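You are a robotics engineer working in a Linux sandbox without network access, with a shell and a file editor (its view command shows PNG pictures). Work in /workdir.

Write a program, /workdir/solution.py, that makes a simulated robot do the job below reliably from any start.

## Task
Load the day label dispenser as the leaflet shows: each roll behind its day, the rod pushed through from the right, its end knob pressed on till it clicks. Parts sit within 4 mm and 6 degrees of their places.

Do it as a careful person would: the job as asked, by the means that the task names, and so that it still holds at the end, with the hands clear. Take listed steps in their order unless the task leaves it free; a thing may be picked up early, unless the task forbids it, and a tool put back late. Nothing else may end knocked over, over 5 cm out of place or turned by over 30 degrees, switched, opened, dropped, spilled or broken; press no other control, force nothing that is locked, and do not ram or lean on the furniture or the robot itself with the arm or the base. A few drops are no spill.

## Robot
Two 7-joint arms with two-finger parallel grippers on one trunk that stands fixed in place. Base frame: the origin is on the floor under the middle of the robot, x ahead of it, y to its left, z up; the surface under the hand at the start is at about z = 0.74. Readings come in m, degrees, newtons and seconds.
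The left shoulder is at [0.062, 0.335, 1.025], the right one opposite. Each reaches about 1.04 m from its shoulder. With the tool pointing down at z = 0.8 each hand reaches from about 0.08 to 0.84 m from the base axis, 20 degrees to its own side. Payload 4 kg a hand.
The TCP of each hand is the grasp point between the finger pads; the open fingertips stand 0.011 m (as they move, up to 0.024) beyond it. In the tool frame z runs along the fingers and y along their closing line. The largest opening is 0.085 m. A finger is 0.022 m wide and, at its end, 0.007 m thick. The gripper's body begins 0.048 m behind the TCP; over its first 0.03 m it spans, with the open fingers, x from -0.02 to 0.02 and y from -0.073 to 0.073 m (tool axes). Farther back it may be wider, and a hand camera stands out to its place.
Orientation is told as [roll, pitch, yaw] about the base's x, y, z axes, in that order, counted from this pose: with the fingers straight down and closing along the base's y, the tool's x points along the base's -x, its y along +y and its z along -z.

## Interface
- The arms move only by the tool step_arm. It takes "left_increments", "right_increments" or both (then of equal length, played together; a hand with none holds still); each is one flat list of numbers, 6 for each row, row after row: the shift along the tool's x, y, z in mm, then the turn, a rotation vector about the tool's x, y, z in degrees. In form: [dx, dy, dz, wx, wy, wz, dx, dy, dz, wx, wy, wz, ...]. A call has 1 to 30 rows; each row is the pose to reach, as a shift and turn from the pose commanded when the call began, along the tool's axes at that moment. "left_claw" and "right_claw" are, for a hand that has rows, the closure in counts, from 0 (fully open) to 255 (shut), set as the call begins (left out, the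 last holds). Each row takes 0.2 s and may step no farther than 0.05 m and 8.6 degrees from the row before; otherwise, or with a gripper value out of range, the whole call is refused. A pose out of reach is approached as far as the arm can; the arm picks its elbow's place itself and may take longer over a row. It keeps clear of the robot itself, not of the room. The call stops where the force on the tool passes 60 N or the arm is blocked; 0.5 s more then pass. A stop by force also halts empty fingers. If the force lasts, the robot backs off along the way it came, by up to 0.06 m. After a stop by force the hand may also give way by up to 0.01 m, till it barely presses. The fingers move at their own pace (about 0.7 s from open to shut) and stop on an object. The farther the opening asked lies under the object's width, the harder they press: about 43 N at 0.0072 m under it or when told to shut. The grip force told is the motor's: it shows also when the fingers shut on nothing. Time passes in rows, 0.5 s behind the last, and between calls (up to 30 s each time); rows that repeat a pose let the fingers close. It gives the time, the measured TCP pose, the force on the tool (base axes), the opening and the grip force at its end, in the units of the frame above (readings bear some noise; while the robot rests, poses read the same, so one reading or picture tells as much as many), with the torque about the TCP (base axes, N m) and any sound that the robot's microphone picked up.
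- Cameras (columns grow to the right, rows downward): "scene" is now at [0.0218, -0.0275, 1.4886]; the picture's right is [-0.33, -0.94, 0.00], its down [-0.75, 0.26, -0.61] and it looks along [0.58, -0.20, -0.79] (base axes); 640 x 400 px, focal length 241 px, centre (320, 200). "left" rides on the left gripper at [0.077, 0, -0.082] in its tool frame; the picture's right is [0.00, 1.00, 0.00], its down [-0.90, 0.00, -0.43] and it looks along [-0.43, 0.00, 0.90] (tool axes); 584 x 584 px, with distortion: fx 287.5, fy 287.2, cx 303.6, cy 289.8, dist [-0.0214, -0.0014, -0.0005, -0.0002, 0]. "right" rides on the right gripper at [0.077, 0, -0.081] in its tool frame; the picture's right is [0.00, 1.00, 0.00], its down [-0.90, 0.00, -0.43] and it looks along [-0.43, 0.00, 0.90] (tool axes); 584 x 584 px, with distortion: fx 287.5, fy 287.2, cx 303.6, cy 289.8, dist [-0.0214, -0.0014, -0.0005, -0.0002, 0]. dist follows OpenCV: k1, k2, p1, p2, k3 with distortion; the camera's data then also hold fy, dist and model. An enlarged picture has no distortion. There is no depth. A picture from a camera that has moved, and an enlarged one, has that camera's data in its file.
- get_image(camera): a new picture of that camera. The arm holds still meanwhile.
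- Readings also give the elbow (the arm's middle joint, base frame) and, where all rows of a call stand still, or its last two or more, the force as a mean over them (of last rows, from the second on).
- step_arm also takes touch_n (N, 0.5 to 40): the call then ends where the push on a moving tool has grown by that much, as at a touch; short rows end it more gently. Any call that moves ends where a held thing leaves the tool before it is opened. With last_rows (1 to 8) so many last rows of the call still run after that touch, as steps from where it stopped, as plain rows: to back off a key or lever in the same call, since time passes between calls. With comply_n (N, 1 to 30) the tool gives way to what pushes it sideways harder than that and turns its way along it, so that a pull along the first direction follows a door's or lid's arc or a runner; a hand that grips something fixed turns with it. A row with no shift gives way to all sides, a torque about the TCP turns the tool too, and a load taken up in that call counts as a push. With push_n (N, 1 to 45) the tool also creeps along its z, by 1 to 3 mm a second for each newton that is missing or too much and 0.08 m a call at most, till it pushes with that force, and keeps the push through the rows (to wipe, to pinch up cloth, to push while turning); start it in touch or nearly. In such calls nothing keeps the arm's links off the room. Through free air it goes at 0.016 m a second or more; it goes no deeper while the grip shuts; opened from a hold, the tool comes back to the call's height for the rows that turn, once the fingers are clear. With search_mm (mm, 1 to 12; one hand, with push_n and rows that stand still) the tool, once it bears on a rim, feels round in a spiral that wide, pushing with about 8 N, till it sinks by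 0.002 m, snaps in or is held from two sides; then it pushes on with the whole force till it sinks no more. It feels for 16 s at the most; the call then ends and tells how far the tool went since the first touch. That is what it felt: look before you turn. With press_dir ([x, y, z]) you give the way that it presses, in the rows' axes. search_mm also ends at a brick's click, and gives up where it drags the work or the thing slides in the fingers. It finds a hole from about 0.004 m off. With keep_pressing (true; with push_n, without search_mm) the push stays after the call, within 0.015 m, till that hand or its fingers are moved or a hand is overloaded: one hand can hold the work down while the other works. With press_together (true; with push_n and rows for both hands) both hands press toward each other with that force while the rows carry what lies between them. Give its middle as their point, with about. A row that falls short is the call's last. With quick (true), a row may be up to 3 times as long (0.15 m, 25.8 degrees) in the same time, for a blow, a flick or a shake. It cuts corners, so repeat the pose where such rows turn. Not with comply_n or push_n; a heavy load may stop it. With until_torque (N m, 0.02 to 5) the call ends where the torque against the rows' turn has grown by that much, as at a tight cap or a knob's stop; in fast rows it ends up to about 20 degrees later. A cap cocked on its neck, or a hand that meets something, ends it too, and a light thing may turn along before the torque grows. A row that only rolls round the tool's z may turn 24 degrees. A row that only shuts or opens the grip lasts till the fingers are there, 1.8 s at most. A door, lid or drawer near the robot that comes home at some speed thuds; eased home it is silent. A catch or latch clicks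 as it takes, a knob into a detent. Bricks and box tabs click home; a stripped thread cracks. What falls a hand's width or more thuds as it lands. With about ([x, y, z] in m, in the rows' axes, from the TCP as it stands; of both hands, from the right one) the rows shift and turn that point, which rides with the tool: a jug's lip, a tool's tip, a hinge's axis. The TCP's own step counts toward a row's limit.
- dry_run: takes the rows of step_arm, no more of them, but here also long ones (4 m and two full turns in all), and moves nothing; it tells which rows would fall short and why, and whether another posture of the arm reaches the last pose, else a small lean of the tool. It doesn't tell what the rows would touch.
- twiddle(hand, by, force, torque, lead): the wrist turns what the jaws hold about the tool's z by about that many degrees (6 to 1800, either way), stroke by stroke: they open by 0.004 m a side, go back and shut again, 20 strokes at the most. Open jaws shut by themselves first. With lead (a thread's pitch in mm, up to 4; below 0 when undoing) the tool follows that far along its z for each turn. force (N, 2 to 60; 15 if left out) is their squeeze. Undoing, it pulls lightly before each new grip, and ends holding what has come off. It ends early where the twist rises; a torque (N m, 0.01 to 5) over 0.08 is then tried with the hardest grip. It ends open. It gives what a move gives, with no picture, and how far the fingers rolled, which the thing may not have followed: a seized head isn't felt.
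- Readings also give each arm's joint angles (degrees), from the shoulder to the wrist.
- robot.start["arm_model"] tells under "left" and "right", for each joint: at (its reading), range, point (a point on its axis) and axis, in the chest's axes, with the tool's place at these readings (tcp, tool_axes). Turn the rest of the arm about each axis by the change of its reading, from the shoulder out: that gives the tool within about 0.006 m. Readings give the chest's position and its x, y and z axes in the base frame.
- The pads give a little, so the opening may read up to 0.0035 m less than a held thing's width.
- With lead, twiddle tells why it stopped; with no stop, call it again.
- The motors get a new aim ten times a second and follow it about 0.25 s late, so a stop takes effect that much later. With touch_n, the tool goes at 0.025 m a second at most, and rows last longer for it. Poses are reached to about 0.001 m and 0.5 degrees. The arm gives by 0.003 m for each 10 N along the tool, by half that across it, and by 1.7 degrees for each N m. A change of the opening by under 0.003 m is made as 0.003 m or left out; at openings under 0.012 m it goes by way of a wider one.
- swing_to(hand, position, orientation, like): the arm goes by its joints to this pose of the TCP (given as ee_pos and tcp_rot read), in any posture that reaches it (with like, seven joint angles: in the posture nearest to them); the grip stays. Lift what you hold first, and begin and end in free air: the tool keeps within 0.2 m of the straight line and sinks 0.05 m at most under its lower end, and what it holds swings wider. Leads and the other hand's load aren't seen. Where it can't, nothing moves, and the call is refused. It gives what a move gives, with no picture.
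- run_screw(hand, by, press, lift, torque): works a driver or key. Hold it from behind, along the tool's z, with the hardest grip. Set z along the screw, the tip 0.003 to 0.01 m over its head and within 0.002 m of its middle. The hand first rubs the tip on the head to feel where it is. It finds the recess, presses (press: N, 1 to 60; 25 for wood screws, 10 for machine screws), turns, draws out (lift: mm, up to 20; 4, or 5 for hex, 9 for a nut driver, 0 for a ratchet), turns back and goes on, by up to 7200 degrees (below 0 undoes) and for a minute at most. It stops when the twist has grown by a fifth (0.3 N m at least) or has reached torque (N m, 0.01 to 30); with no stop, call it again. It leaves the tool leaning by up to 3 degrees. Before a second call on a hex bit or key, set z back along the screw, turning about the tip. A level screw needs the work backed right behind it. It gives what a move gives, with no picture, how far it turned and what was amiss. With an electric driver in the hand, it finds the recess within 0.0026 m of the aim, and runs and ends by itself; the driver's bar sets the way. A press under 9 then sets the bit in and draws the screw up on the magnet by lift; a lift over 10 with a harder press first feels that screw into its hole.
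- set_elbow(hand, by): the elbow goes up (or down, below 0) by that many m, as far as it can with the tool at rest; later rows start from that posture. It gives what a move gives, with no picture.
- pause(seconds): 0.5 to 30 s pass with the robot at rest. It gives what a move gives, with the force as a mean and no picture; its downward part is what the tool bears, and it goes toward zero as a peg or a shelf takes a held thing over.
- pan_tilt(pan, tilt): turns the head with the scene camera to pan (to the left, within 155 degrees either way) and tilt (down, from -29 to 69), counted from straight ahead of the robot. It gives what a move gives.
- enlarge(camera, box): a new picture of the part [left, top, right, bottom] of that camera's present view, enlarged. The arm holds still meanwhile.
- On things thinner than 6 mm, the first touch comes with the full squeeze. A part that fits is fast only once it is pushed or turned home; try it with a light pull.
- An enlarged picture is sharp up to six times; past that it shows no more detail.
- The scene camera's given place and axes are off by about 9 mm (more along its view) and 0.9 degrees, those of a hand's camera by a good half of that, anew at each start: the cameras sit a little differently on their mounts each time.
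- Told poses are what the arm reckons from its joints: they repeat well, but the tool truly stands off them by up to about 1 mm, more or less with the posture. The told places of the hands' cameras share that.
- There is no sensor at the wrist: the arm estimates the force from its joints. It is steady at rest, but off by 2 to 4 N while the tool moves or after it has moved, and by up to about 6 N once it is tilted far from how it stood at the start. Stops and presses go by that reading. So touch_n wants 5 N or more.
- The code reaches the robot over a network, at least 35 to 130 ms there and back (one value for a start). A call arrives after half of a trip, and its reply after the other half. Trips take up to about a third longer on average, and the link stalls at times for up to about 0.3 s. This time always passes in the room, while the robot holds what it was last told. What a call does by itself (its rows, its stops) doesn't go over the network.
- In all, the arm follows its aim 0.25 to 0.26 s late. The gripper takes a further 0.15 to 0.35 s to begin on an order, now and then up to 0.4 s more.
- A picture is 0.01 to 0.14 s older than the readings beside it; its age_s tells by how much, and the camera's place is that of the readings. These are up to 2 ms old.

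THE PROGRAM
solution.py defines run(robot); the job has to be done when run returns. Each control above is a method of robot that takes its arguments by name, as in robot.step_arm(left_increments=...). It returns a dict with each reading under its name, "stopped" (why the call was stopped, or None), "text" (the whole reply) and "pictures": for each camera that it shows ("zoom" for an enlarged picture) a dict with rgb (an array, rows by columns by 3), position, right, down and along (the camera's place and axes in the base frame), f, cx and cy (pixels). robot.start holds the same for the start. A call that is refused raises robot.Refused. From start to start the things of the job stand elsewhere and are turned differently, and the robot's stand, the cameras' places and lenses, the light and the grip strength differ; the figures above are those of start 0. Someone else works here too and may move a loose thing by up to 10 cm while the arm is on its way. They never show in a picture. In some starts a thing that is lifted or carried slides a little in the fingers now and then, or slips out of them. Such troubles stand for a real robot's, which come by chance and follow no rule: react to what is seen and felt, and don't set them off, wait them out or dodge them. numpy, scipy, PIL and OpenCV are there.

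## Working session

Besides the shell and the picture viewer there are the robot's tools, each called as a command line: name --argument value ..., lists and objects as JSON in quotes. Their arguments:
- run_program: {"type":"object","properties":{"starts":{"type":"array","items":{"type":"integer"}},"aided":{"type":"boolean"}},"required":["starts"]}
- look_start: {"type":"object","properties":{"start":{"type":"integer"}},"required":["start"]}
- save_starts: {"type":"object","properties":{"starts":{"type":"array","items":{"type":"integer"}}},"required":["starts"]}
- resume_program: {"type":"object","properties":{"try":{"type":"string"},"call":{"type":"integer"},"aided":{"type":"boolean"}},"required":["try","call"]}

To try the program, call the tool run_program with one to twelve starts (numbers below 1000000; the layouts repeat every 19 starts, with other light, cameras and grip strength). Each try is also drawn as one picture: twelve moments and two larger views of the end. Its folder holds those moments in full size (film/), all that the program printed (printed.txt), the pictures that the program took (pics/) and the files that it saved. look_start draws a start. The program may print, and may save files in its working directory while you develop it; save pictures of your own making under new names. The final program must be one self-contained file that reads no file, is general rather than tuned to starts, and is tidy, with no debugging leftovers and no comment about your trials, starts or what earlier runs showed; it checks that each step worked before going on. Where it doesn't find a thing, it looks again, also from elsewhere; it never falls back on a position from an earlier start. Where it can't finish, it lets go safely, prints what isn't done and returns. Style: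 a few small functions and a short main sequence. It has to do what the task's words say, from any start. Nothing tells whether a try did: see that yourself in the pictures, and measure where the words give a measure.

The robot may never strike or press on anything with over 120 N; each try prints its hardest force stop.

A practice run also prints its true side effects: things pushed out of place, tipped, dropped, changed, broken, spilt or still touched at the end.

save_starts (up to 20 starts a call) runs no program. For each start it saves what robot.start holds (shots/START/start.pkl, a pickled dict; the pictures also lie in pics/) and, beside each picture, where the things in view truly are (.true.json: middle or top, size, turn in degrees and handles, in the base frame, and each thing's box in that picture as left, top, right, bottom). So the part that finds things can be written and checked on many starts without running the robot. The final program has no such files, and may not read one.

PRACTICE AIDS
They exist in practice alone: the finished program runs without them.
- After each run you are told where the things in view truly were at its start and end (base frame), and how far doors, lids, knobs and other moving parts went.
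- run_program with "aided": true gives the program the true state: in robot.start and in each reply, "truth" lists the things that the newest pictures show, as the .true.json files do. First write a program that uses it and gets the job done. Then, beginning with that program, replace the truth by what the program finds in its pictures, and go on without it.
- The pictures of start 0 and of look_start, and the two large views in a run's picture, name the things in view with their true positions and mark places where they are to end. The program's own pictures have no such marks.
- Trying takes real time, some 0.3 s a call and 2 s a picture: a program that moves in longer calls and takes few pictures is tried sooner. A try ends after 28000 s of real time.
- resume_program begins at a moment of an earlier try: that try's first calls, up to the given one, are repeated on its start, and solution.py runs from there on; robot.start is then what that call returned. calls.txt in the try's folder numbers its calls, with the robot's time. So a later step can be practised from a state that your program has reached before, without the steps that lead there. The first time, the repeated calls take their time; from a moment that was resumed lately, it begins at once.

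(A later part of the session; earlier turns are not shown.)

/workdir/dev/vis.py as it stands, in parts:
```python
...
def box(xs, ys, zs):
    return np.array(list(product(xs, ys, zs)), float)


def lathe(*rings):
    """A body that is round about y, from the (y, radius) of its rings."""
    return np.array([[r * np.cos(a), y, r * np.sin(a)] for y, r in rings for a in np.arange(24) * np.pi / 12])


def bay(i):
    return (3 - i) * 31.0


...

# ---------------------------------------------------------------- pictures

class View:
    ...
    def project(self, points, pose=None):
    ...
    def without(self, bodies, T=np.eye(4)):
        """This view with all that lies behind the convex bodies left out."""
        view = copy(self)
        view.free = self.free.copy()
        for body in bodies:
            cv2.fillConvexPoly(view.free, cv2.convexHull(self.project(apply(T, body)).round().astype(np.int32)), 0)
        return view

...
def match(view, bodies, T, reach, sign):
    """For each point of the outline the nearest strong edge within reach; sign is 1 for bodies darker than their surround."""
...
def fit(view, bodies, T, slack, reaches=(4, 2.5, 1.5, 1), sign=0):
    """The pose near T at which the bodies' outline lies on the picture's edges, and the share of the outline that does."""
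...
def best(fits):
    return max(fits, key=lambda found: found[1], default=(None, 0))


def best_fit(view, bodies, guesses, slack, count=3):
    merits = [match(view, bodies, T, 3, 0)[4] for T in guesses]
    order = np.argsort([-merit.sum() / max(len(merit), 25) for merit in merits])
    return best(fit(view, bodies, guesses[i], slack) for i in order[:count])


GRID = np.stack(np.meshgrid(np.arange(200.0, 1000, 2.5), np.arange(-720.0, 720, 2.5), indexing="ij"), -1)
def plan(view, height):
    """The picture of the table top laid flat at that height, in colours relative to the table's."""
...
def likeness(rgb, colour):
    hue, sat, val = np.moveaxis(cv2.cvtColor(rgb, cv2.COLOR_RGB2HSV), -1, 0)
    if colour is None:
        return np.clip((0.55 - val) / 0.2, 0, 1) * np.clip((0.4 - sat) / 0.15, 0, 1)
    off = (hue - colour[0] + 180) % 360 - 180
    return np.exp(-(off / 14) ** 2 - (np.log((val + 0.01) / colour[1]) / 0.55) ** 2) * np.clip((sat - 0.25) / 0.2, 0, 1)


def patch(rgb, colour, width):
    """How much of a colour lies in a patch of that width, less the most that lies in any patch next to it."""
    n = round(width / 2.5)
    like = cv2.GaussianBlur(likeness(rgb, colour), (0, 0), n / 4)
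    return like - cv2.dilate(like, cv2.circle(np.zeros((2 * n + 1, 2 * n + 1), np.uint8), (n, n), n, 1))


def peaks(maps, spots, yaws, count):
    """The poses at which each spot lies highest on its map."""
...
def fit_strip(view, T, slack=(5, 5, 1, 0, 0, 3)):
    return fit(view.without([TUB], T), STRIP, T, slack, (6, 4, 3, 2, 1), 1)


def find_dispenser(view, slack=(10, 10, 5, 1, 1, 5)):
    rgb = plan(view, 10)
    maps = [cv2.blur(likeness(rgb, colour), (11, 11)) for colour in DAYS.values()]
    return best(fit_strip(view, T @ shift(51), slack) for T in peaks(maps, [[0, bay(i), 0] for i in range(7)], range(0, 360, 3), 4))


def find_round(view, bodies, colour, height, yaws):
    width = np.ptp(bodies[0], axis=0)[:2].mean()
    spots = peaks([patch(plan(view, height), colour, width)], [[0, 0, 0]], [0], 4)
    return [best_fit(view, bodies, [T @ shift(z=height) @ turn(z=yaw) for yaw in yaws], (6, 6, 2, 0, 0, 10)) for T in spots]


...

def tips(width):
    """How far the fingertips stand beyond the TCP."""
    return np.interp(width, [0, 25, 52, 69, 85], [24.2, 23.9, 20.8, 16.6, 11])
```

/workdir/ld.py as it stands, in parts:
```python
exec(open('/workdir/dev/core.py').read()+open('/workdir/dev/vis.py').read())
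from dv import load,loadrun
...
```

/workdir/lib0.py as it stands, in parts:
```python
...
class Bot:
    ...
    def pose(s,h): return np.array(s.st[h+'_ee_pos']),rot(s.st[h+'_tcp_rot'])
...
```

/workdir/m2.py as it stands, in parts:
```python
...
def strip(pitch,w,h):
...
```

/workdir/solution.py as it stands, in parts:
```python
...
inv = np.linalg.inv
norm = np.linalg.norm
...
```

View /tmp/a.png

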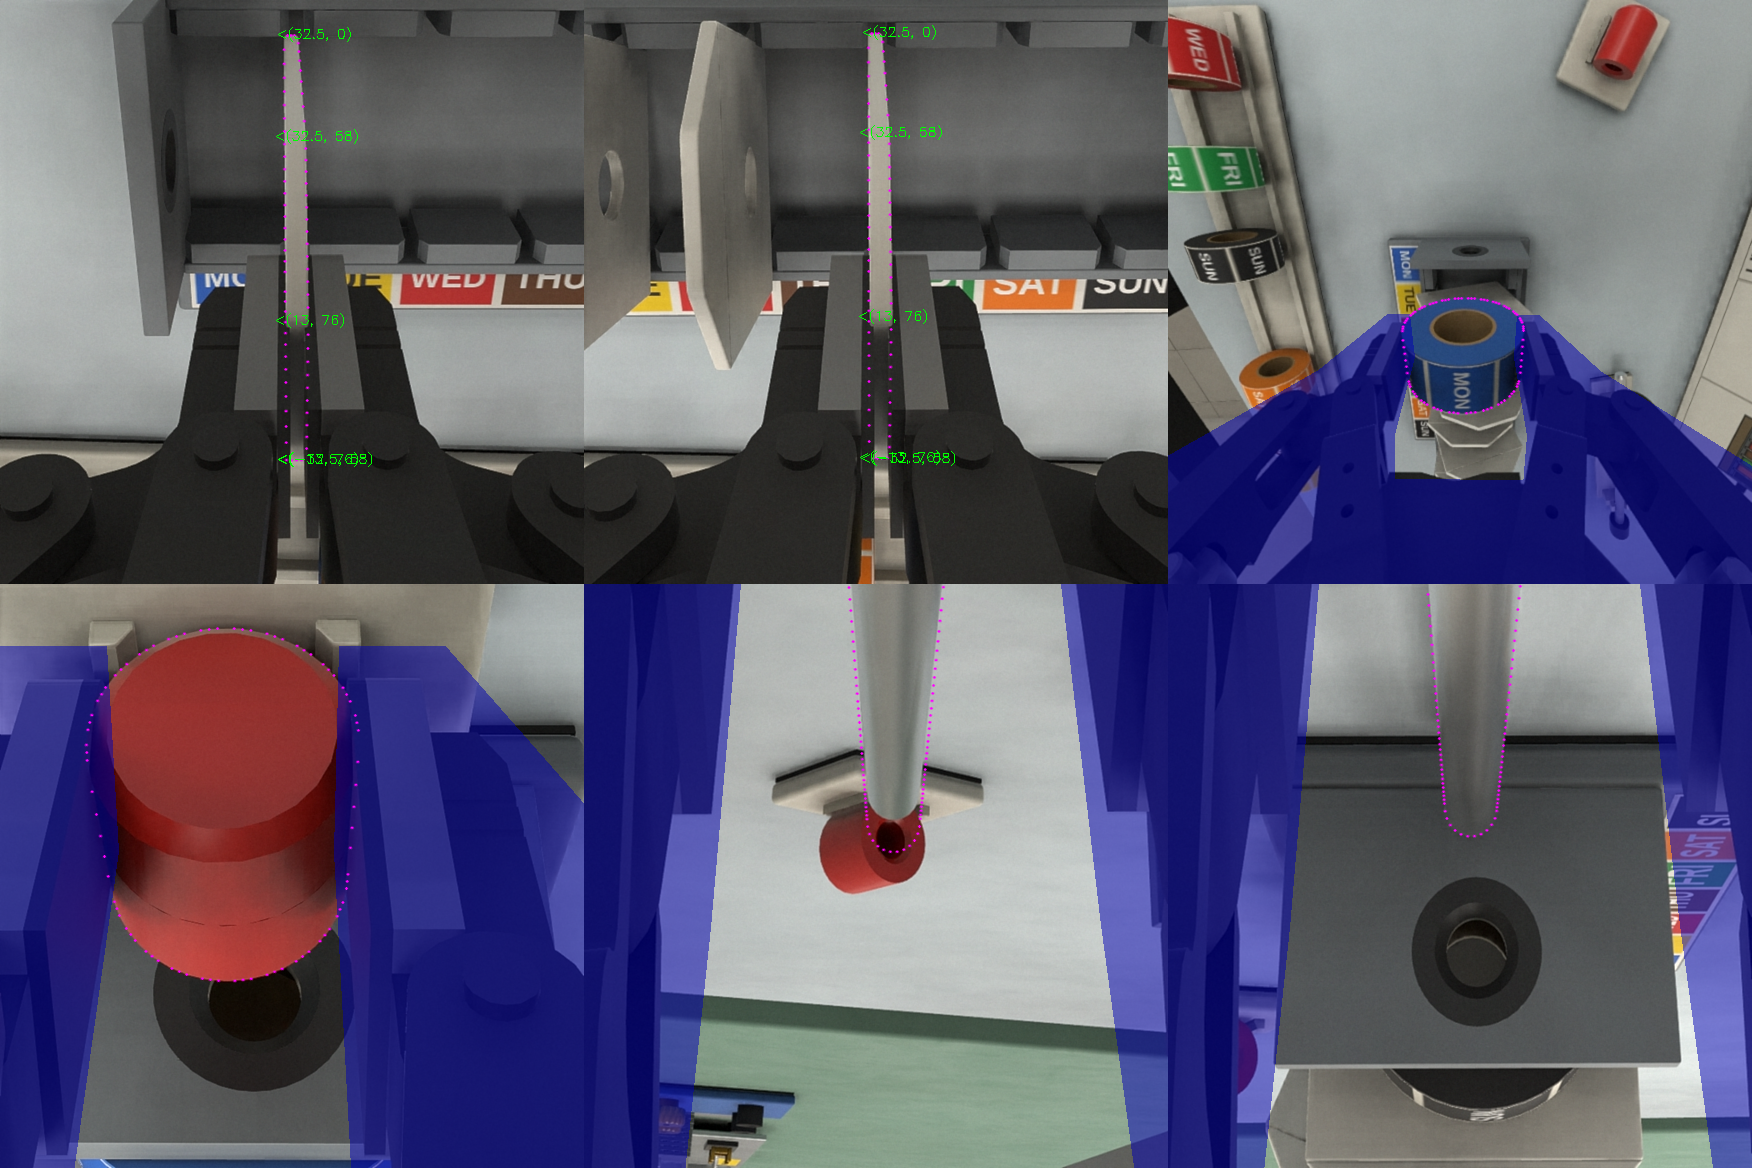

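```bash
cd /workdir; cat > dev/core.py <<'EOF'
"""Loads the day label dispenser: dividers, rolls, rod, end knob.

Lengths are in mm, angles in degrees, poses are 4 x 4 matrices. The dispenser's frame lies on the table under the middle
of the rod, with x away from the day strip and y toward Monday. Every round part has its axis along its own y.
"""
from copy import copy
from dataclasses import dataclass
from itertools import product

import cv2
import numpy as np
from numpy.linalg import inv, norm
from scipy.ndimage import gaussian_filter1d
from scipy.optimize import least_squares
from scipy.spatial.transform import Rotation

TABLE = 740.0
DOWN = np.diag([-1.0, 1.0, -1.0, 1.0])


class Unfinished(Exception):
    pass


# ---------------------------------------------------------------- poses

def shift(x=0.0, y=0.0, z=0.0):
    T = np.eye(4)
    T[:3, 3] = x, y, z
    return T


def turn(x=0.0, y=0.0, z=0.0):
    T = np.eye(4)
    T[:3, :3] = Rotation.from_rotvec([x, y, z], degrees=True).as_matrix()
    return T


def twist(v):
    return shift(*v[:3]) @ turn(*v[3:6])


def untwist(T):
    return np.r_[T[:3, 3], Rotation.from_matrix(T[:3, :3]).as_rotvec(degrees=True)]


def apply(T, points):
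    return np.asarray(points, float) @ T[:3, :3].T + T[:3, 3]


def heading(T):
    return np.degrees(np.arctan2(-T[0, 1], T[1, 1]))


def apart(A, B):
    return norm(A[:3, 3] - B[:3, 3])
EOF
python - <<'EOF'
s=open('/workdir/dev/vis.py').read()
a=s.index('DAYS = ');b=s.index('# ---------------------------------------------------------------- pictures')
s=s[:a]+'''def tips(width):
    """How far the fingertips stand beyond the TCP."""
    return np.interp(width, [0, 25, 52, 69, 85], [24.2, 23.9, 20.8, 16.6, 11])


def gripper(width):
    """The fingers and the body as convex pieces in the tool's frame."""
    tip, y = tips(width), width / 2
    joint = box((-15, 15), (y + 1, y + 20), [tip - 40])
    side = [np.r_[joint, box((-12, 12), (y - 1, y + 9), [tip + 1])], np.r_[joint, box((-21, 21), (12, 76), [-75])]]
    return side + [body * [1, -1, 1] for body in side] + [box((-38, 38), (-45, 45), (-78, -68))]


DAYS = {"Monday": (220, 1.1), "Tuesday": (48, 1.35), "Wednesday": (1, 1.15), "Thursday": (21, 0.62),
        "Friday": (133, 0.85), "Saturday": (25, 1.35), "Sunday": None}
STRIP = [box((-60.6, -41.4), (bay(i) - 13.9, bay(i) + 13.9), [10.4]) for i in range(7)]
STRIP_CORNERS = box((-63, -39), (-112, 112), [10.4])
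TUB = box((-38, 38), (-113, 113), (10, 33))
DISPENSER = [box((-67, 46), (-115, 115), (0, 12)), box((-39, 39), (-115, 115), (0, 60))]
DIVIDER = [np.r_[box((-32.5, 32.5), (-1.5, 1.5), (-66, -8)), box((-13, 13), (-1.5, 1.5), [10])]]
SLOPE = np.r_[box([32.5], (-1.5, 1.5), [-8]), box([19], (-1.5, 1.5), [4.5])]
DIVIDER_EDGE = [SLOPE, np.r_[SLOPE, box((19, 32.5), (-1.5, 1.5), [-66])]]
ROLL = [lathe((-12, 25.5), (12, 25.5))]
KNOB = [lathe((-13, 12), (11, 12), (13, 10))]
ROD = [lathe((-13, 9.5), (-11, 11.5), (13, 11.5)), lathe((13, 5), (252, 5), (253, 4))]
BUSH = [lathe((0, 12))]


'''+s[b:]
s=s[:s.index('def find_round')]
s=s.replace("def best_fit(view, bodies, guesses, slack, count=3):\n    merits = [match(view, bodies, T, 3, 0)[4] for T in guesses]","def best_fit(view, bodies, guesses, slack, sign=0):\n    merits = [match(view, bodies, T, 3, sign)[4] for T in guesses]").replace("fit(view, bodies, guesses[i], slack) for i in order[:count]","fit(view, bodies, guesses[i], slack, sign=sign) for i in order[:3]")
s+='''def find_patches(view, colour, width, height):
    return [T @ shift(z=height) for T in peaks([patch(plan(view, height), colour, width)], [[0, 0, 0]], [0], 4)]


def find_stand(view):
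    dark = likeness(plan(view, 8), None)
    bar = cv2.blur(dark, (25, 25)) - cv2.blur(dark, (51, 51))
    return peaks([bar] * 7, [[0, y, 0] for y in range(-105, 106, 35)], range(-90, 90, 3), 1)


def day_at(view, T):
    """The day whose colour prevails on the roll at T."""
    near = norm(GRID - T[:2, 3], axis=2) < 13
    rgb = plan(view, T[2, 3] - TABLE + 12)[near][None]
    return max(DAYS, key=lambda day: likeness(rgb, DAYS[day]).sum())
'''
open('/workdir/dev/vis.py','w').write(s)
EOF
cat > dev/hand.py <<'EOF'


# ---------------------------------------------------------------- hands

class Hand:
    def __init__(self, robot, name):
        self.robot, self.name = robot, name
        self.side = 1 if name == "left" else -1
        self.shoulder = np.array([62.0, 335.0 * self.side, 1025.0])
        self.rest = shift(380, 440 * self.side, 980) @ turn(z=180) @ DOWN
        self.read(robot.start)
        self.lens = inv(self.pose) @ View(robot.start["pictures"][name]).told
        self.mount = np.eye(4)
        self.part, self.held = None, None

    def read(self, reply):
        self.reply = reply
        angles = Rotation.from_euler("xyz", reply[self.name + "_tcp_rot"], degrees=True).as_rotvec(degrees=True)
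        self.pose = twist(np.r_[1000 * np.array(reply[self.name + "_ee_pos"]), angles]) @ DOWN
        self.opening = 1000 * reply[self.name + "_opening"]

    def reaches(self, T):
        return norm(apply(T, [0, 0, -310]) - self.shoulder) < 705

    def play(self, path, width=None, **options):
        """Goes through the poses, a row for each; False if it was stopped."""
        if width is not None:
            options[self.name + "_claw"] = int(np.clip(3 * (85 - width), 0, 255))
        for i in range(0, len(path), 30):
            rows = [float(v) for T in path[i:i + 30] for v in untwist(inv(self.pose) @ T)]
            self.read(self.robot.step_arm(**{self.name + "_increments": rows}, **options))
            if self.reply["stopped"]:
                return False
        return True

    def move(self, *poses, step=40.0, **options):
        path = []
        for last, goal in zip((self.pose,) + poses, poses):
            way = untwist(inv(last) @ goal)
            n = int(max(norm(way[:3]) / step, norm(way[3:]) / 8.0)) + 1
            path += [last @ twist(way * (i + 1) / n) for i in range(n)]
        return self.play(path, **options)

    def grip(self, width):
        self.read(self.robot.step_arm(**{self.name + "_increments": [0.0] * 6, self.name + "_claw": int(3 * (85 - width))}))

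    def travel(self, goal, **options):
        """Up, over all that stands on the table, and down to the goal."""
        clear = TABLE + 125 + (self.part.hang if self.part else 0)
        up, over = (shift(z=max(clear - T[2, 3], 0)) @ T for T in (self.pose, goal))
        middle = [shift(*(up + over)[:3, 3] / 2) @ turn(z=180) @ DOWN] if norm(untwist(inv(up) @ over)[3:]) > 130 else []
        return self.move(up, *middle, over, goal, **options)

    def park(self):
        if apart(self.pose, self.rest) > 10:
            self.travel(self.rest)

    def unwind(self):
        self.read(self.robot.swing_to(hand=self.name, position=list(self.rest[:3, 3] / 1000), orientation=[0, 0, 180],
                                      like=[0, 20, 0, 90, 0, 70, 0]))

    def vantage(self, target, distance, spin=180, lean=0):
        """A pose in reach from which the camera looks down on the target."""
        way = target[:2] - self.shoulder[:2]
        axis = np.array([way[1], -way[0]]) / norm(way)
        for angle in range(lean, 60, 3):
            T = shift(*target) @ turn(*angle * axis) @ turn(z=spin) @ DOWN @ shift(0.15 * distance, 0, -distance) @ shift(*-self.lens[:3, 3])
            T[2, 3] = max(T[2, 3], TABLE + 125 + (self.part.hang if self.part else 0))
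            if self.reaches(T):
                break
        return T

    def look(self, points=None, margin=10):
        """A picture from the hand's camera, enlarged round the points if any are given."""
        if points is None:
            picture = self.robot.get_image(camera=self.name)["pictures"][self.name]
        else:
            whole = View(self.robot.start["pictures"][self.name])
            around = (points[:, None] + box(*[(-margin, margin)] * 3)).reshape(-1, 3)
            uv = whole.project(around, self.pose @ self.lens @ self.mount).clip(0, whole.size)
            half = max(np.ptp(uv, axis=0).max() / 2, 48)
            middle = ((uv.min(0) + uv.max(0)) / 2).clip(half, whole.size - half)
            picture = self.robot.enlarge(camera=self.name, box=[int(v) for v in np.r_[middle - half, middle + half]])["pictures"]["zoom"]
        return View(picture, self.mount).without(gripper(self.opening), self.pose)

    def survey(self, points=None):
        """Like look, but without what the hand holds."""
        view = self.look(points)
        return view.without(self.part.bodies, self.pose @ self.held) if self.part else view

    def holding(self, T):
        """The hand's pose that puts the held part at T."""
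        return T @ inv(self.held)

    def short_of(self, T, way):
        return (T - self.pose @ self.held)[:3, 3] @ way

    def feed(self, T, way, step, force=7):
        """Pushes the held part along the way to T for as long as it keeps going; gives how far short it stays."""
        before, short = np.inf, self.short_of(T, way)
        while 0.7 < short < before - 1.5:
            self.move(self.holding(T), step=step, touch_n=force)
            before, short = short, self.short_of(T, way)
        return short
EOF
cat > dev/job.py <<'EOF'


# ---------------------------------------------------------------- the parts

@dataclass
class Part:
    name: str
    bodies: list
    seat: np.ndarray
    width: float
    squeeze: float
    hang: float
    pose: np.ndarray = None

    def corners(self, T):
        return apply(T, np.concatenate(self.bodies))


def all_parts():
    dividers = [Part("divider", DIVIDER, shift(0, bay(i + 0.5), 76), 3, 0, 52) for i in range(6)]
    rolls = [Part(day, ROLL, shift(0, bay(i), 35.5), 51, 44, 15) for i, day in enumerate(DAYS)]
    return dividers, rolls, Part("rod", ROD, shift(0, -126, 38), 23, 0, 0), Part("knob", KNOB, shift(0, 126, 38), 24, 0, 0)


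def grasp(hand, part, lean):
    """The hand's pose in the part's frame."""
    if part.bodies is DIVIDER:
        return turn(y=-lean) @ turn(z=180) @ DOWN @ shift(z=-12)
    back, tilt, depth = (0, 0, 6) if part.bodies is ROLL else (3.5, 25, 12) if part.bodies is ROD else (3, 25, 8)
    return (shift(y=back * hand.side) @ turn(y=-lean) @ turn(x=-tilt * hand.side) @ turn(z=180 + 90 * hand.side)
            @ DOWN @ shift(z=depth - tips(part.width)))


def least_lean(hand, part, *poses):
    fits = (lean for lean in range(0, 45, 3) if all(hand.reaches(shift(z=z) @ T @ grasp(hand, part, lean)) for T in poses for z in (0, 85)))
    return next(fits, 45)


def forward(T):
    return T if abs(heading(T)) < 90 else T @ turn(z=180)


LEVEL = (6, 6, 2, 0, 0, 8)
VIEWPOINTS = [(-10, -230), (-10, 200), (-150, 150), (100, -300), (100, 250), (-150, -300), (-50, 0), (-50, 450), (-50, -480)]


class Job:
    def __init__(self, robot):
        self.robot = robot
        self.hands = self.left, self.right = Hand(robot, "left"), Hand(robot, "right")
        self.dividers, self.rolls, self.rod, self.knob = all_parts()
        self.waiting = self.dividers + self.rolls + [self.rod, self.knob]
        self.base = shift(580, 0, TABLE)

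    def call(self, hand):
        """Gives the hand the table to itself."""
        for other in self.hands:
            if other is not hand and not other.part:
                other.park()
        return hand

    def overlook(self, hands, first=None):
        """Yields a hand and its view from one high place after another, beginning near the first."""
        spots = [self.base[:3, 3] + [x, y, 0] for x, y in VIEWPOINTS]
        for spot in spots if first is None else [np.r_[first[:2, 3], TABLE]] + spots:
            hand = self.call(min(hands, key=lambda h: norm(spot - h.shoulder)))
            hand.travel(hand.vantage(spot, 440))
            yield hand, hand.survey()

    def seek_dispenser(self, hands):
        for hand, view in self.overlook(hands, self.base):
            T, support = find_dispenser(view)
            log('seek D', support, T)
            if support > 0.65:
                self.base = shift(*T[:2, 3], TABLE) @ turn(z=heading(T))
                return
        raise Unfinished("the dispenser is nowhere to be seen")

    def sight(self, hand, spin=180):
        """Measures the dispenser with the hand that is to work on it."""
        for _ in range(3):
            hand.travel(hand.vantage(apply(self.base, [-51, 0, 10]), 220, spin + heading(forward(self.base))))
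            T, support = fit_strip(hand.survey(apply(self.base, STRIP_CORNERS)), self.base)
            log('sight', hand.name, support, T)
            if support > 0.7:
                self.base = T
                return
            self.seek_dispenser([hand])
        raise Unfinished("the dispenser can't be measured")

    def calibrate(self, hand):
        """Finds how the camera sits on the hand from views of the day strip."""
        seen = []
        for distance, spin, lean in ((320, 180, 0), (220, 90, 0), (260, 180, 28), (200, 180, 0), (220, 270, 0), (260, 270, 28)):
            hand.travel(hand.vantage(apply(self.base, [-40, 0, 10]), distance, spin, lean))
            view = hand.look(apply(self.base, STRIP_CORNERS), 20)
            T, support = best([fit_strip(view, self.base, (10, 10, 10, 1, 1, 3)), find_dispenser(view)])
            log('cal', support)
            if support > 0.85:
                seen.append((view, view.project(apply(T, STRIP_CORNERS))))

        def misses(v):
            corners = apply(self.base @ twist([*v[6:9], 0, 0, v[9]]), STRIP_CORNERS)
            errors = [(view.project(corners, view.told @ twist(v[:6])) - uv).ravel() * 220 / view.f[0] / 0.3 for view, uv in seen]
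            return np.concatenate(errors + [v[:6] / [5, 5, 5, 0.5, 0.5, 0.5], [self.base[2, 3] + v[8] - TABLE]])

        found = least_squares(misses, np.zeros(10))
        log('mount', hand.name, found.x, found.fun.std())
        if len(seen) < 4 or found.fun.std() > 1.2:
            return False
        hand.mount, self.base = twist(found.x[:6]), self.base @ twist([*found.x[6:9], 0, 0, found.x[9]])
        return True

    def prepare(self):
        T, support = best(find_dispenser(View(self.robot.start["pictures"][hand.name])) for hand in self.hands)
        for hand in self.hands:
            hand.unwind()
        if support > 0.65:
            self.base = shift(*T[:2, 3], TABLE) @ turn(z=heading(T))
        else:
            self.seek_dispenser(self.hands)
        for hand in self.hands:
            for _ in range(3):
                if self.calibrate(self.call(hand)):
                    break
                self.seek_dispenser([hand])
            else:
                raise Unfinished("the cameras can't be calibrated")

    # ------------------------------------------------------------ finding

    def spot_dividers(self, hand, view, parts):
        for stand in find_stand(view):
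            close = hand.survey(apply(stand, box((-35, 35), (-145, 145), (0, 84))))
            fits = [best_fit(close, DIVIDER, [stand @ shift(x, y + dy, 74) for x in (-14, -7, 0, 7) for dy in range(0, 42, 3)], LEVEL, -1)
                    for y in range(-147, 147, 42)]
            log('dividers', [(T, q) for T, q in fits])
            poses = sorted((T for T, support in fits if support > 0.55), key=lambda T: -T[1, 3])
            poses = [T for i, T in enumerate(poses) if not i or apart(T, poses[i - 1]) > 20]
            for part, T in zip(parts, poses):
                part.pose = T

    def spot(self, hand, view, part):
        colour, width, height, yaws = ((None, 24, 27, range(0, 360, 2)) if part is self.rod else
                                       (DAYS["Wednesday"], 24, 20, range(0, 360, 15)) if part is self.knob else
                                       (DAYS[part.name], 48, 33.5, range(-90, 90, 15)))
        for spot in find_patches(view, colour, width, height):
            T, _ = best_fit(view, part.bodies, [spot @ turn(z=yaw) for yaw in yaws], LEVEL)
            if part.bodies is ROLL and day_at(view, T) != part.name:
                continue
            close = hand.survey(part.corners(T))
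            guesses = [T] if part is self.rod else [S @ turn(z=yaw) for S in (T, spot) for yaw in yaws]
            T, support = best_fit(close, part.bodies, guesses, LEVEL)
            log('spot', part.name, support, T)
            if support > 0.6:
                part.pose = forward(T) if part.bodies is ROLL else T
                return

    def seek(self, wanted, hands, first=None):
        """Looks about until it knows where the wanted part is, and notes the others of its kind on the way."""
        for hand, view in self.overlook(hands, first):
            view = view.without(DISPENSER, self.base)
            kin = [part for part in self.waiting if part.bodies is wanted.bodies]
            if wanted.bodies is DIVIDER:
                self.spot_dividers(hand, view, kin)
            else:
                for part in kin:
                    if part.pose is None:
                        self.spot(hand, view, part)
            if wanted.pose is not None:
                return
        raise Unfinished(f"the {wanted.name} is nowhere to be seen")

    # ------------------------------------------------------------ handling

    def pick(self, part, hands):
        """Takes the part with the hand that has to lean the least, and gives that hand."""
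        last = None
        for _ in range(4):
            if part.pose is None:
                self.seek(part, hands, last if last is not None else self.base @ shift(-10, -230 if part.bodies in (DIVIDER, ROD) else 200))
            last, part.pose = part.pose, None
            ends = [last, self.base @ part.seat] if part.bodies is DIVIDER else [last]
            hand = self.call(min(hands, key=lambda h: (least_lean(h, part, self.base @ part.seat) + least_lean(h, part, last), norm(last[:3, 3] - h.shoulder))))
            H = grasp(hand, part, least_lean(hand, part, *ends))
            hand.travel(last @ H @ shift(z=-50), width=part.width + 20)
            view = hand.look(apply(last, part.bodies[0]) if part is not self.rod else part.corners(last))
            T, support = fit(view, part.bodies, last, (4, 4, 1, 0, 0, 4), (5, 3, 2, 1))
            log('hover', part.name, hand.name, support, T, inv(last) @ T)
            if support < 0.55:
                continue
            hand.move(T @ H @ shift(z=-35))
            if hand.move(T @ H, step=5, touch_n=8):
                hand.grip(part.squeeze)
                log('grip', hand.opening, inv(T @ H) @ hand.pose)
                if abs(hand.opening - part.width) < 2:
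                    hand.part, hand.held = part, inv(hand.pose) @ T
                    hand.move(shift(z=20) @ hand.pose, step=8)
                    return hand
                hand.grip(part.width + 20)
            hand.move(hand.pose @ shift(z=-50), step=15)
        raise Unfinished(f"the {part.name} can't be picked up")

    def regard(self, hand):
        """Measures how the part sits in the fingers."""
        part, T = hand.part, hand.pose @ hand.held
        if part.bodies is DIVIDER:
            bodies, slack, guesses = DIVIDER_EDGE, (4, 1, 2, 0.5, 1.5, 0.5), [T @ shift(x) for x in range(-9, 10, 3)]
        elif part.bodies is ROD:
            bodies, slack, guesses = [lathe((100, 5), (252, 5), (253, 4))], (0, 0, 0, 2, 0, 1), [T @ turn(x=a) for a in np.arange(-5, 3, 0.5)]
        else:
            bodies, slack, guesses = part.bodies, (0.5, 4, 4, 4, 0, 0.5), [T @ shift(0, y, z) for y in (-5, 0, 5) for z in (-5, 0, 5)]
        view = hand.look(apply(T, np.concatenate(bodies)))
        if part.bodies is DIVIDER:
            view.free[:] = 1
        found, support = best_fit(view, bodies, guesses, slack)
        log('held', part.name, support, hand.opening, inv(T) @ found)
        if support > 0.55:
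            hand.held = inv(hand.pose) @ found
        return abs(hand.opening - part.width) < 2

    def seat_for(self, hand, part, *also):
        """Where the held part belongs, a round one rolled about its axis as the arm's reach asks."""
        seat = self.base @ part.seat
        if part.bodies is DIVIDER:
            return seat
        wanted = seat @ grasp(hand, part, least_lean(hand, part, seat, *also))
        return seat @ turn(y=untwist(inv(seat) @ wanted @ hand.held)[4])

    def release(self, hand):
        hand.grip(hand.part.width + (10 if hand.part.bodies is not ROLL else 6))
        hand.part = None
        hand.move(hand.pose @ shift(z=-45), step=12)

    def lower(self, hand, part):
        """Lowers a divider into its slot or a roll into its bay."""
        above, entry, across = (28, 17, [1, 0, 0]) if part.bodies is DIVIDER else (82, 70, [0, 1.5, 0])
        down = np.array([0, 0, -1.0])
        for nudge in (0, 0, 1, -1, 2, -2):
            self.sight(hand, 180 if part.bodies is DIVIDER else 180 + 90 * hand.side)
            seat = shift(*self.base[:3, :3] @ across * nudge) @ self.seat_for(hand, part)
            hand.travel(hand.holding(shift(z=above) @ seat))
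            if not self.regard(hand):
                return False
            if part.bodies is ROLL:
                ends = apply(inv(self.base) @ hand.holding(seat), box((-11, 11), (-32, 32), [tips(part.width)]))
                seat = shift(z=max(32.5 - ends[:, 2].min(), 0)) @ seat
            hand.move(hand.holding(shift(z=above - 2) @ self.base @ inv(self.base) @ seat))
            short = hand.feed(shift(z=entry) @ seat, down, 1.5)
            short = short + entry if short > 2 else hand.feed(seat, down, 4)
            log('lower', part.name, nudge, short, inv(seat) @ hand.pose @ hand.held)
            if short < 3:
                self.release(hand)
                return True
        raise Unfinished(f"the {part.name} doesn't go into its place")

    def load(self, part):
        for _ in range(3):
            hand = self.pick(part, self.hands)
            if self.lower(hand, part):
                self.waiting.remove(part)
                return
            hand.part = None
        raise Unfinished(f"the {part.name} keeps slipping")

    def thread(self):
        hand = self.call(self.right)
        self.sight(hand)
        self.pick(self.rod, [hand])
        way = self.base[:3, 1]
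        seat = self.seat_for(hand, self.rod, self.base @ self.rod.seat @ shift(y=-250))
        hand.travel(hand.holding(shift(*-255 * way) @ shift(z=-0) @ seat @ turn(x=-3)))
        self.regard(hand)
        bush = self.base @ shift(0, -113, 38)
        T, support = fit(hand.look(apply(bush, BUSH[0]), 15), BUSH, bush, (3, 0, 3, 0, 0, 0), sign=1)
        log('bush', support, inv(bush) @ T)
        seat = shift(*(T - bush)[:3, 3]) @ seat
        hand.move(hand.holding(shift(*-246 * way) @ seat), step=10)
        hand.look(apply(bush, BUSH[0]), 15)
        short = hand.feed(shift(*-228 * way) @ seat, way, 1.5)
        log('rod entry', short)
        if short < 3:
            short = hand.feed(seat, way, 4)
            log('rod', short, inv(seat) @ hand.pose @ hand.held)
        if short > 3:
            raise Unfinished('rod')

    def cap(self):
        hand = self.pick(self.knob, [self.left])
        self.sight(hand, 270)
        way = -self.base[:3, 1]
        seat = self.seat_for(hand, self.knob)
        hand.travel(hand.holding(shift(*-24 * way) @ seat))
        self.regard(hand)
        hand.move(hand.holding(shift(*-18 * way) @ seat), step=10)
        for d in (12, 9, 6, 4, 2, 0, -2, -4, -6, -8, -10):
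            hand.move(hand.holding(shift(*-d * way) @ seat), step=1.5)
            self.right.read(hand.reply)
            log('press', d, hand.short_of(seat, way), np.array(hand.reply['left_wrist_force']), np.array(hand.reply['right_wrist_force']),
                self.right.short_of(self.base @ self.rod.seat, -way), [l for l in hand.reply['text'].splitlines() if 'click' in l], [k for k in hand.reply if 'left' not in k and 'right' not in k])
            if 'click' in hand.reply['text']:
                break
        self.regard(hand)
        self.release(hand)
        self.release(self.right)


def run(robot):
    job = Job(robot)
    try:
        job.prepare()
        for part in job.dividers + job.rolls:
            job.load(part)
        job.thread()
        job.cap()
        job.sight(job.call(job.left))
        for hand in job.hands:
            hand.park()
    except Unfinished as reason:
        print("Not finished:", reason)
EOF
sed -i 's/part.bodies in (DIVIDER, ROD)/part.bodies is DIVIDER or part.bodies is ROD/; s/^@dataclass$/@dataclass(eq=False)/' dev/job.py
cat > dev/dbg.py <<'EOF'


# ---- development only
_state = {'reply': None, 'n': 0}


def _fmt(v):
    if isinstance(v, np.ndarray) and v.shape == (4, 4):
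        return _fmt(untwist(v))
    if isinstance(v, (np.ndarray, list, tuple)):
        return '[' + ' '.join(_fmt(x) for x in v) + ']'
    if isinstance(v, (float, np.floating)):
        return f'{v:.2f}' if abs(v) < 1.5 else f'{v:.1f}'
    return str(v)


_logfile = open('log.txt', 'w')


def log(*a):
    print(_state['n'], *map(_fmt, a), file=_logfile, flush=True)


class _Spy:
    def __init__(self, robot):
        self.robot, self.start, self.Refused = robot, robot.start, robot.Refused
        self.last = {}

    def __getattr__(self, name):
        def call(**k):
            r = getattr(self.robot, name)(**k)
            _state['n'] += 1
            if r.get('stopped') and 'touch_n' not in k or r.get('stopped') and 'force' not in r['stopped']:
                log('STOP', name, r['stopped'][:200])
            for line in r['text'].splitlines():
                if any(w in line.lower() for w in ('sound', 'click', 'thud', 'heard')):
                    log('SOUND', line[:200])
            if name in ('enlarge', 'get_image') and r.get('truth'):
                print(_state['n'], [(t['name'], t['centre'], t['yaw'], t['tilt']) for t in r['truth']], file=_truthfile, flush=True)
            return r
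        return call


_truthfile = open('truth.txt', 'w')
_run = run


def run(robot):
    _run(_Spy(robot))
EOF
cat > mk.sh <<'EOF'
cd /workdir; cat dev/core.py dev/vis.py dev/hand.py dev/job.py dev/dbg.py $1 > solution.py; python -m py_compile solution.py && wc -l solution.py
EOF
sh mk.sh
```

```text
754 solution.py
```

run_program --starts '[0]' --aided true

```text
start 0: the program ran to its end; ended at 246 s after 150 calls; force stops 0; side effects: none; picture: runs/012_start0/film.png
truly, at the start (base frame, m): label dispenser middle [0.562, -0.042, 0.768], turned -94.0 degrees; roll divider middle [0.457, -0.3, 0.786], turned -86.0 degrees; roll divider middle [0.46, -0.342, 0.786], turned -86.0 degrees; roll divider middle [0.463, -0.384, 0.786], turned -86.0 degrees; roll divider middle [0.466, -0.426, 0.786], turned -86.0 degrees; roll divider middle [0.469, -0.468, 0.786], turned -86.0 degrees; roll divider middle [0.472, -0.51, 0.786], turned -86.0 degrees; monday label roll middle [0.412, 0.025, 0.773], turned -88.0 degrees; tuesday label roll middle [0.393, -0.142, 0.773], turned -88.0 degrees; wednesday label roll middle [0.432, 0.192, 0.773], turned -88.0 degrees; thursday label roll middle [0.399, -0.086, 0.773], turned -88.0 degrees; friday label roll middle [0.425, 0.136, 0.773], turned -88.0 degrees; saturday label roll middle [0.406, -0.031, 0.773], turned -88.0 degrees; sunday label roll middle [0.419, 0.08, 0.773], turned -88.0 degrees; dispenser rod middle [0.719, -0.187, 0.767], turned -172.0 degrees; end knob middle [0.676, 0.178, 0.76], turned -26.0 degrees
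truly, at the end (base frame, m): label dispenser middle [0.562, -0.042, 0.768], turned -94.0 degrees; roll divider middle [0.577, 0.035, 0.788], turned -94.0 degrees; roll divider middle [0.576, 0.004, 0.788], turned -94.0 degrees; roll divider middle [0.573, -0.027, 0.788], turned -94.0 degrees; roll divider middle [0.478, -0.513, 0.786], turned -82.0 degrees; monday label roll middle [0.412, 0.025, 0.773], turned -88.0 degrees; tuesday label roll middle [0.393, -0.142, 0.773], turned -88.0 degrees; wednesday label roll middle [0.432, 0.192, 0.773], turned -88.0 degrees; thursday label roll middle [0.399, -0.086, 0.773], turned -88.0 degrees; friday label roll middle [0.425, 0.136, 0.773], turned -88.0 degrees; saturday label roll middle [0.406, -0.031, 0.773], turned -88.0 degrees; sunday label roll middle [0.419, 0.08, 0.773], turned -88.0 degrees; dispenser rod middle [0.719, -0.187, 0.767], turned -172.0 degrees; end knob middle [0.676, 0.178, 0.76], turned -26.0 degrees; divider stand middle [0.465, -0.409, 0.751], turned -83.0 degrees; rod rest middle [0.718, -0.179, 0.754], turned -82.0 degrees
Not finished: the divider can't be picked up
```

```bash
cd /workdir; ls runs/012_start0; cut -c1-260 runs/012_start0/log.txt
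```

```text
calls.txt
film
film.png
log.txt
pics
printed.txt
solution.py
truth.txt
4 cal 1.00
6 cal 1.00
8 cal 0.70
10 cal 1.00
12 cal 1.00
14 cal 1.00
14 mount left [5.0 2.8 -9.0 0.13 -0.53 0.02 6.7 -4.4 0.50 0.17] 0.46
17 cal 1.00
19 cal 1.00
21 cal 1.00
23 cal 1.00
25 cal 1.00
27 cal 1.00
27 mount right [-0.87 2.2 7.2 -0.14 0.33 -0.51 -1.01 -0.39 -1.9 0.39] 0.56
30 dividers [[[487.1 -528.6 814.0 0.00 0.00 4.8] 0.22] [[474.4 -507.9 814.8 0.00 0.00 3.5] 0.63] [[470.7 -469.1 812.4 0.00 0.00 5.1] 0.82] [[466.8 -426.7 812.5 0.00 0.00 4.8] 0.84] [[463.1 -384.0 813.6 0.00 0.00 4.6] 0.80] [[459.7 -343.6 813.3 0.00 0.00 4.7] 0
32 hover divider right 1.00 [455.5 -301.1 812.5 0.00 0.00 5.0] [-0.48 0.25 -0.01 0.00 0.00 0.12]
35 grip 2.7 [0.45 -0.56 0.39 -0.10 -0.10 0.38]
38 sight right 1.00 [570.8 -41.8 738.5 0.00 0.00 -3.7]
40 held divider 0.94 2.7 [0.59 -0.47 1.13 0.27 0.06 0.08]
43 lower divider 0 20.7 [0.22 -0.10 20.7 0.47 0.16 -0.09]
45 sight right 1.00 [570.3 -42.1 738.5 0.00 0.00 -3.7]
47 held divider 0.94 2.7 [-0.53 -0.30 0.67 -0.14 0.35 0.07]
51 lower divider 0 1.48 [0.73 -0.37 1.48 -0.17 0.22 -0.02]
55 hover divider right 1.00 [458.7 -342.8 812.7 0.00 0.00 5.0] [-0.91 0.84 -0.58 0.00 0.00 0.28]
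58 grip 2.7 [-0.52 1.02 0.01 0.10 -0.20 0.19]
61 sight right 1.00 [570.8 -41.6 738.7 0.00 0.00 -3.7]
63 held divider 0.80 2.7 [-0.52 0.69 -2.0 0.35 0.88 0.27]
66 lower divider 0 -0.24 [-0.47 0.74 -0.24 0.14 -0.32 0.02]
70 hover divider right 0.58 [461.5 -385.9 812.4 0.00 0.00 8.0] [-1.8 -1.8 -1.15 0.00 0.00 3.4]
73 grip 3.3 [0.54 0.55 0.04 -0.10 0.20 0.19]
76 sight right 1.00 [570.7 -41.5 739.0 0.00 0.00 -3.6]
78 held divider 0.94 2.7 [0.05 -1.5 1.07 0.19 0.13 0.21]
82 lower divider 0 0.32 [0.47 -0.86 0.32 -0.21 0.24 -0.18]
86 hover divider right 1.00 [465.9 -429.1 812.6 0.00 0.00 8.2] [-1.08 -2.4 0.03 0.00 0.00 3.4]
89 grip 2.7 [0.11 0.28 0.38 0.30 0.10 -0.25]
92 sight right 1.00 [570.9 -41.6 738.7 0.00 0.00 -3.6]
94 held divider 0.94 2.7 [-0.17 -1.7 0.64 0.58 0.24 0.48]
97 lower divider 0 19.6 [-0.41 -0.27 19.6 -0.02 -0.26 0.17]
99 sight right 1.00 [570.8 -41.7 738.8 0.00 0.00 -3.7]
101 held divider 0.94 2.7 [0.28 0.12 0.60 -0.03 0.04 0.20]
105 lower divider 0 1.07 [1.08 -0.96 1.07 0.06 0.17 0.09]
109 hover divider right 1.00 [471.2 -471.6 812.5 0.00 0.00 8.5] [0.24 -2.5 0.11 0.00 0.00 3.5]
112 grip 2.7 [0.33 0.09 -1.17 0.20 -0.10 0.15]
115 sight right 1.00 [570.8 -41.9 738.7 0.00 0.00 -3.7]
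117 held divider 0.94 2.7 [0.59 -1.10 2.2 0.53 0.18 0.31]
121 lower divider 0 2.1 [-0.02 -0.36 2.1 -0.07 0.09 0.02]
125 hover divider right 0.43 [477.3 -511.7 814.9 0.00 0.00 5.2] [2.7 -4.0 0.06 0.00 0.00 1.8]
128 dividers [[[476.8 -513.2 812.8 0.00 0.00 9.1] 1.00] [[475.3 -474.1 815.1 0.00 0.00 8.2] 0.68] [[473.5 -464.6 814.6 0.00 0.00 8.3] 0.42] [[468.2 -421.3 814.1 0.00 0.00 8.3] 0.43] [[457.0 -345.2 813.2 0.00 0.00 8.2] 0.44] [[455.6 -338.1 814.8 0.00 0.00 8.1] 
130 hover divider right 0.58 [477.7 -472.9 814.9 0.00 0.00 4.2] [2.6 0.88 -0.26 0.00 0.00 -4.0]
133 grip 0.00 [-0.34 -0.18 -0.62 0.00 0.20 -0.01]
138 dividers [[[477.1 -513.1 812.3 0.00 0.00 8.8] 0.91] [[482.9 -474.3 813.9 0.00 0.00 8.6] 0.61] [[462.8 -433.6 812.5 0.00 0.00 8.3] 0.63] [[464.3 -388.8 814.0 0.00 0.00 8.2] 0.43] [[462.9 -379.1 814.4 0.00 0.00 8.1] 0.55] [[447.8 -337.7 816.1 0.00 0.00 8.2] 
140 hover divider right 0.50 [465.8 -382.2 814.3 0.00 0.00 9.6] [2.4 -3.5 -0.13 0.00 0.00 1.49]
143 dividers [[[478.3 -512.4 813.0 0.00 0.00 8.6] 0.87] [[470.5 -477.4 815.0 0.00 0.00 8.4] 0.42] [[471.5 -425.9 815.0 0.00 0.00 8.2] 0.65] [[465.6 -391.8 813.6 0.00 0.00 8.1] 0.83] [[458.6 -349.3 815.0 0.00 0.00 8.4] 0.67] [[457.5 -339.8 814.3 0.00 0.00 8.3] 
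145 hover divider right 0.62 [461.1 -347.7 815.4 0.00 0.00 7.2] [2.8 1.26 0.38 0.00 0.00 -1.11]
148 grip 0.00 [-0.16 0.22 -0.89 -0.00 -0.20 -0.06]
```

```bash
cd /workdir; cat > dev/t.py <<'EOF'

def _run(robot):
    h = Hand(robot, 'right'); h.unwind()
    base = shift(560, -100, 930) @ turn(z=180) @ DOWN
    h.move(base)
    cmd = h.pose.copy()
    def go(T, n=1, **k):
        nonlocal cmd
        w = untwist(inv(cmd) @ T)
        rows = [float(v) for i in range(n) for v in w * (i + 1) / n]
        h.read(robot.step_arm(right_increments=rows, **k)); cmd = T
        a = untwist(inv(cmd) @ h.pose)
        r = robot.enlarge(camera='right', box=[100, 100, 200, 200]); v = View(r['pictures']['zoom'])
        log('err', a, 'cam', untwist(inv(cmd) @ v.told @ inv(h.lens)), 'F', np.array(h.reply['right_wrist_force']), r['pictures']['zoom'].get('age_s'), 'right_ee_pos' in r)
    for d in ((0,0,0),(0,0,0),(20,0,0),(20,0,0),(0,0,0),(1,0,0),(2,0,0),(1,0,0),(0,0,0),(0,0,30),(0,0,30),(0,0,0),(0,30,0),(0,0,0)):
        log(d); go(base @ shift(*d), 2)
    go(base @ shift(0,0,10), 7, touch_n=7); go(base @ shift(0,0,30), 7, touch_n=7)
    go(shift(0, 200, 0) @ base, 8); go(shift(100, 200, -40) @ base, 8); go(shift(100, 200, -40) @ base @ turn(z=80), 12); go(base, 12)
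    h.read(robot.pause(seconds=2)); log(untwist(inv(cmd) @ h.pose))
    log(h.reply['text'])
EOF
sh mk.sh dev/t.py
```

```text
774 solution.py
```

run_program --starts '[0]' --aided true

```text
start 0: the program ran to its end; ended at 47 s after 43 calls; force stops 0; side effects: none; picture: runs/013_start0/film.png
truly, at the start (base frame, m): label dispenser middle [0.562, -0.042, 0.768], turned -94.0 degrees; roll divider middle [0.457, -0.3, 0.786], turned -86.0 degrees; roll divider middle [0.46, -0.342, 0.786], turned -86.0 degrees; roll divider middle [0.463, -0.384, 0.786], turned -86.0 degrees; roll divider middle [0.466, -0.426, 0.786], turned -86.0 degrees; roll divider middle [0.469, -0.468, 0.786], turned -86.0 degrees; roll divider middle [0.472, -0.51, 0.786], turned -86.0 degrees; monday label roll middle [0.412, 0.025, 0.773], turned -88.0 degrees; tuesday label roll middle [0.393, -0.142, 0.773], turned -88.0 degrees; wednesday label roll middle [0.432, 0.192, 0.773], turned -88.0 degrees; thursday label roll middle [0.399, -0.086, 0.773], turned -88.0 degrees; friday label roll middle [0.425, 0.136, 0.773], turned -88.0 degrees; saturday label roll middle [0.406, -0.031, 0.773], turned -88.0 degrees; sunday label roll middle [0.419, 0.08, 0.773], turned -88.0 degrees; dispenser rod middle [0.719, -0.187, 0.767], turned -172.0 degrees; end knob middle [0.676, 0.178, 0.76], turned -26.0 degrees
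truly, at the end (base frame, m): label dispenser middle [0.562, -0.042, 0.768], turned -94.0 degrees; roll divider middle [0.457, -0.3, 0.786], turned -86.0 degrees; roll divider middle [0.46, -0.342, 0.786], turned -86.0 degrees; roll divider middle [0.463, -0.384, 0.786], turned -86.0 degrees; roll divider middle [0.466, -0.426, 0.786], turned -86.0 degrees; roll divider middle [0.469, -0.468, 0.786], turned -86.0 degrees; roll divider middle [0.472, -0.51, 0.786], turned -86.0 degrees; monday label roll middle [0.412, 0.025, 0.773], turned -88.0 degrees; tuesday label roll middle [0.393, -0.142, 0.773], turned -88.0 degrees; wednesday label roll middle [0.432, 0.192, 0.773], turned -88.0 degrees; thursday label roll middle [0.399, -0.086, 0.773], turned -88.0 degrees; friday label roll middle [0.425, 0.136, 0.773], turned -88.0 degrees; saturday label roll middle [0.406, -0.031, 0.773], turned -88.0 degrees; sunday label roll middle [0.419, 0.08, 0.773], turned -88.0 degrees; dispenser rod middle [0.719, -0.187, 0.767], turned -172.0 degrees; end knob middle [0.676, 0.178, 0.76], turned -26.0 degrees
```

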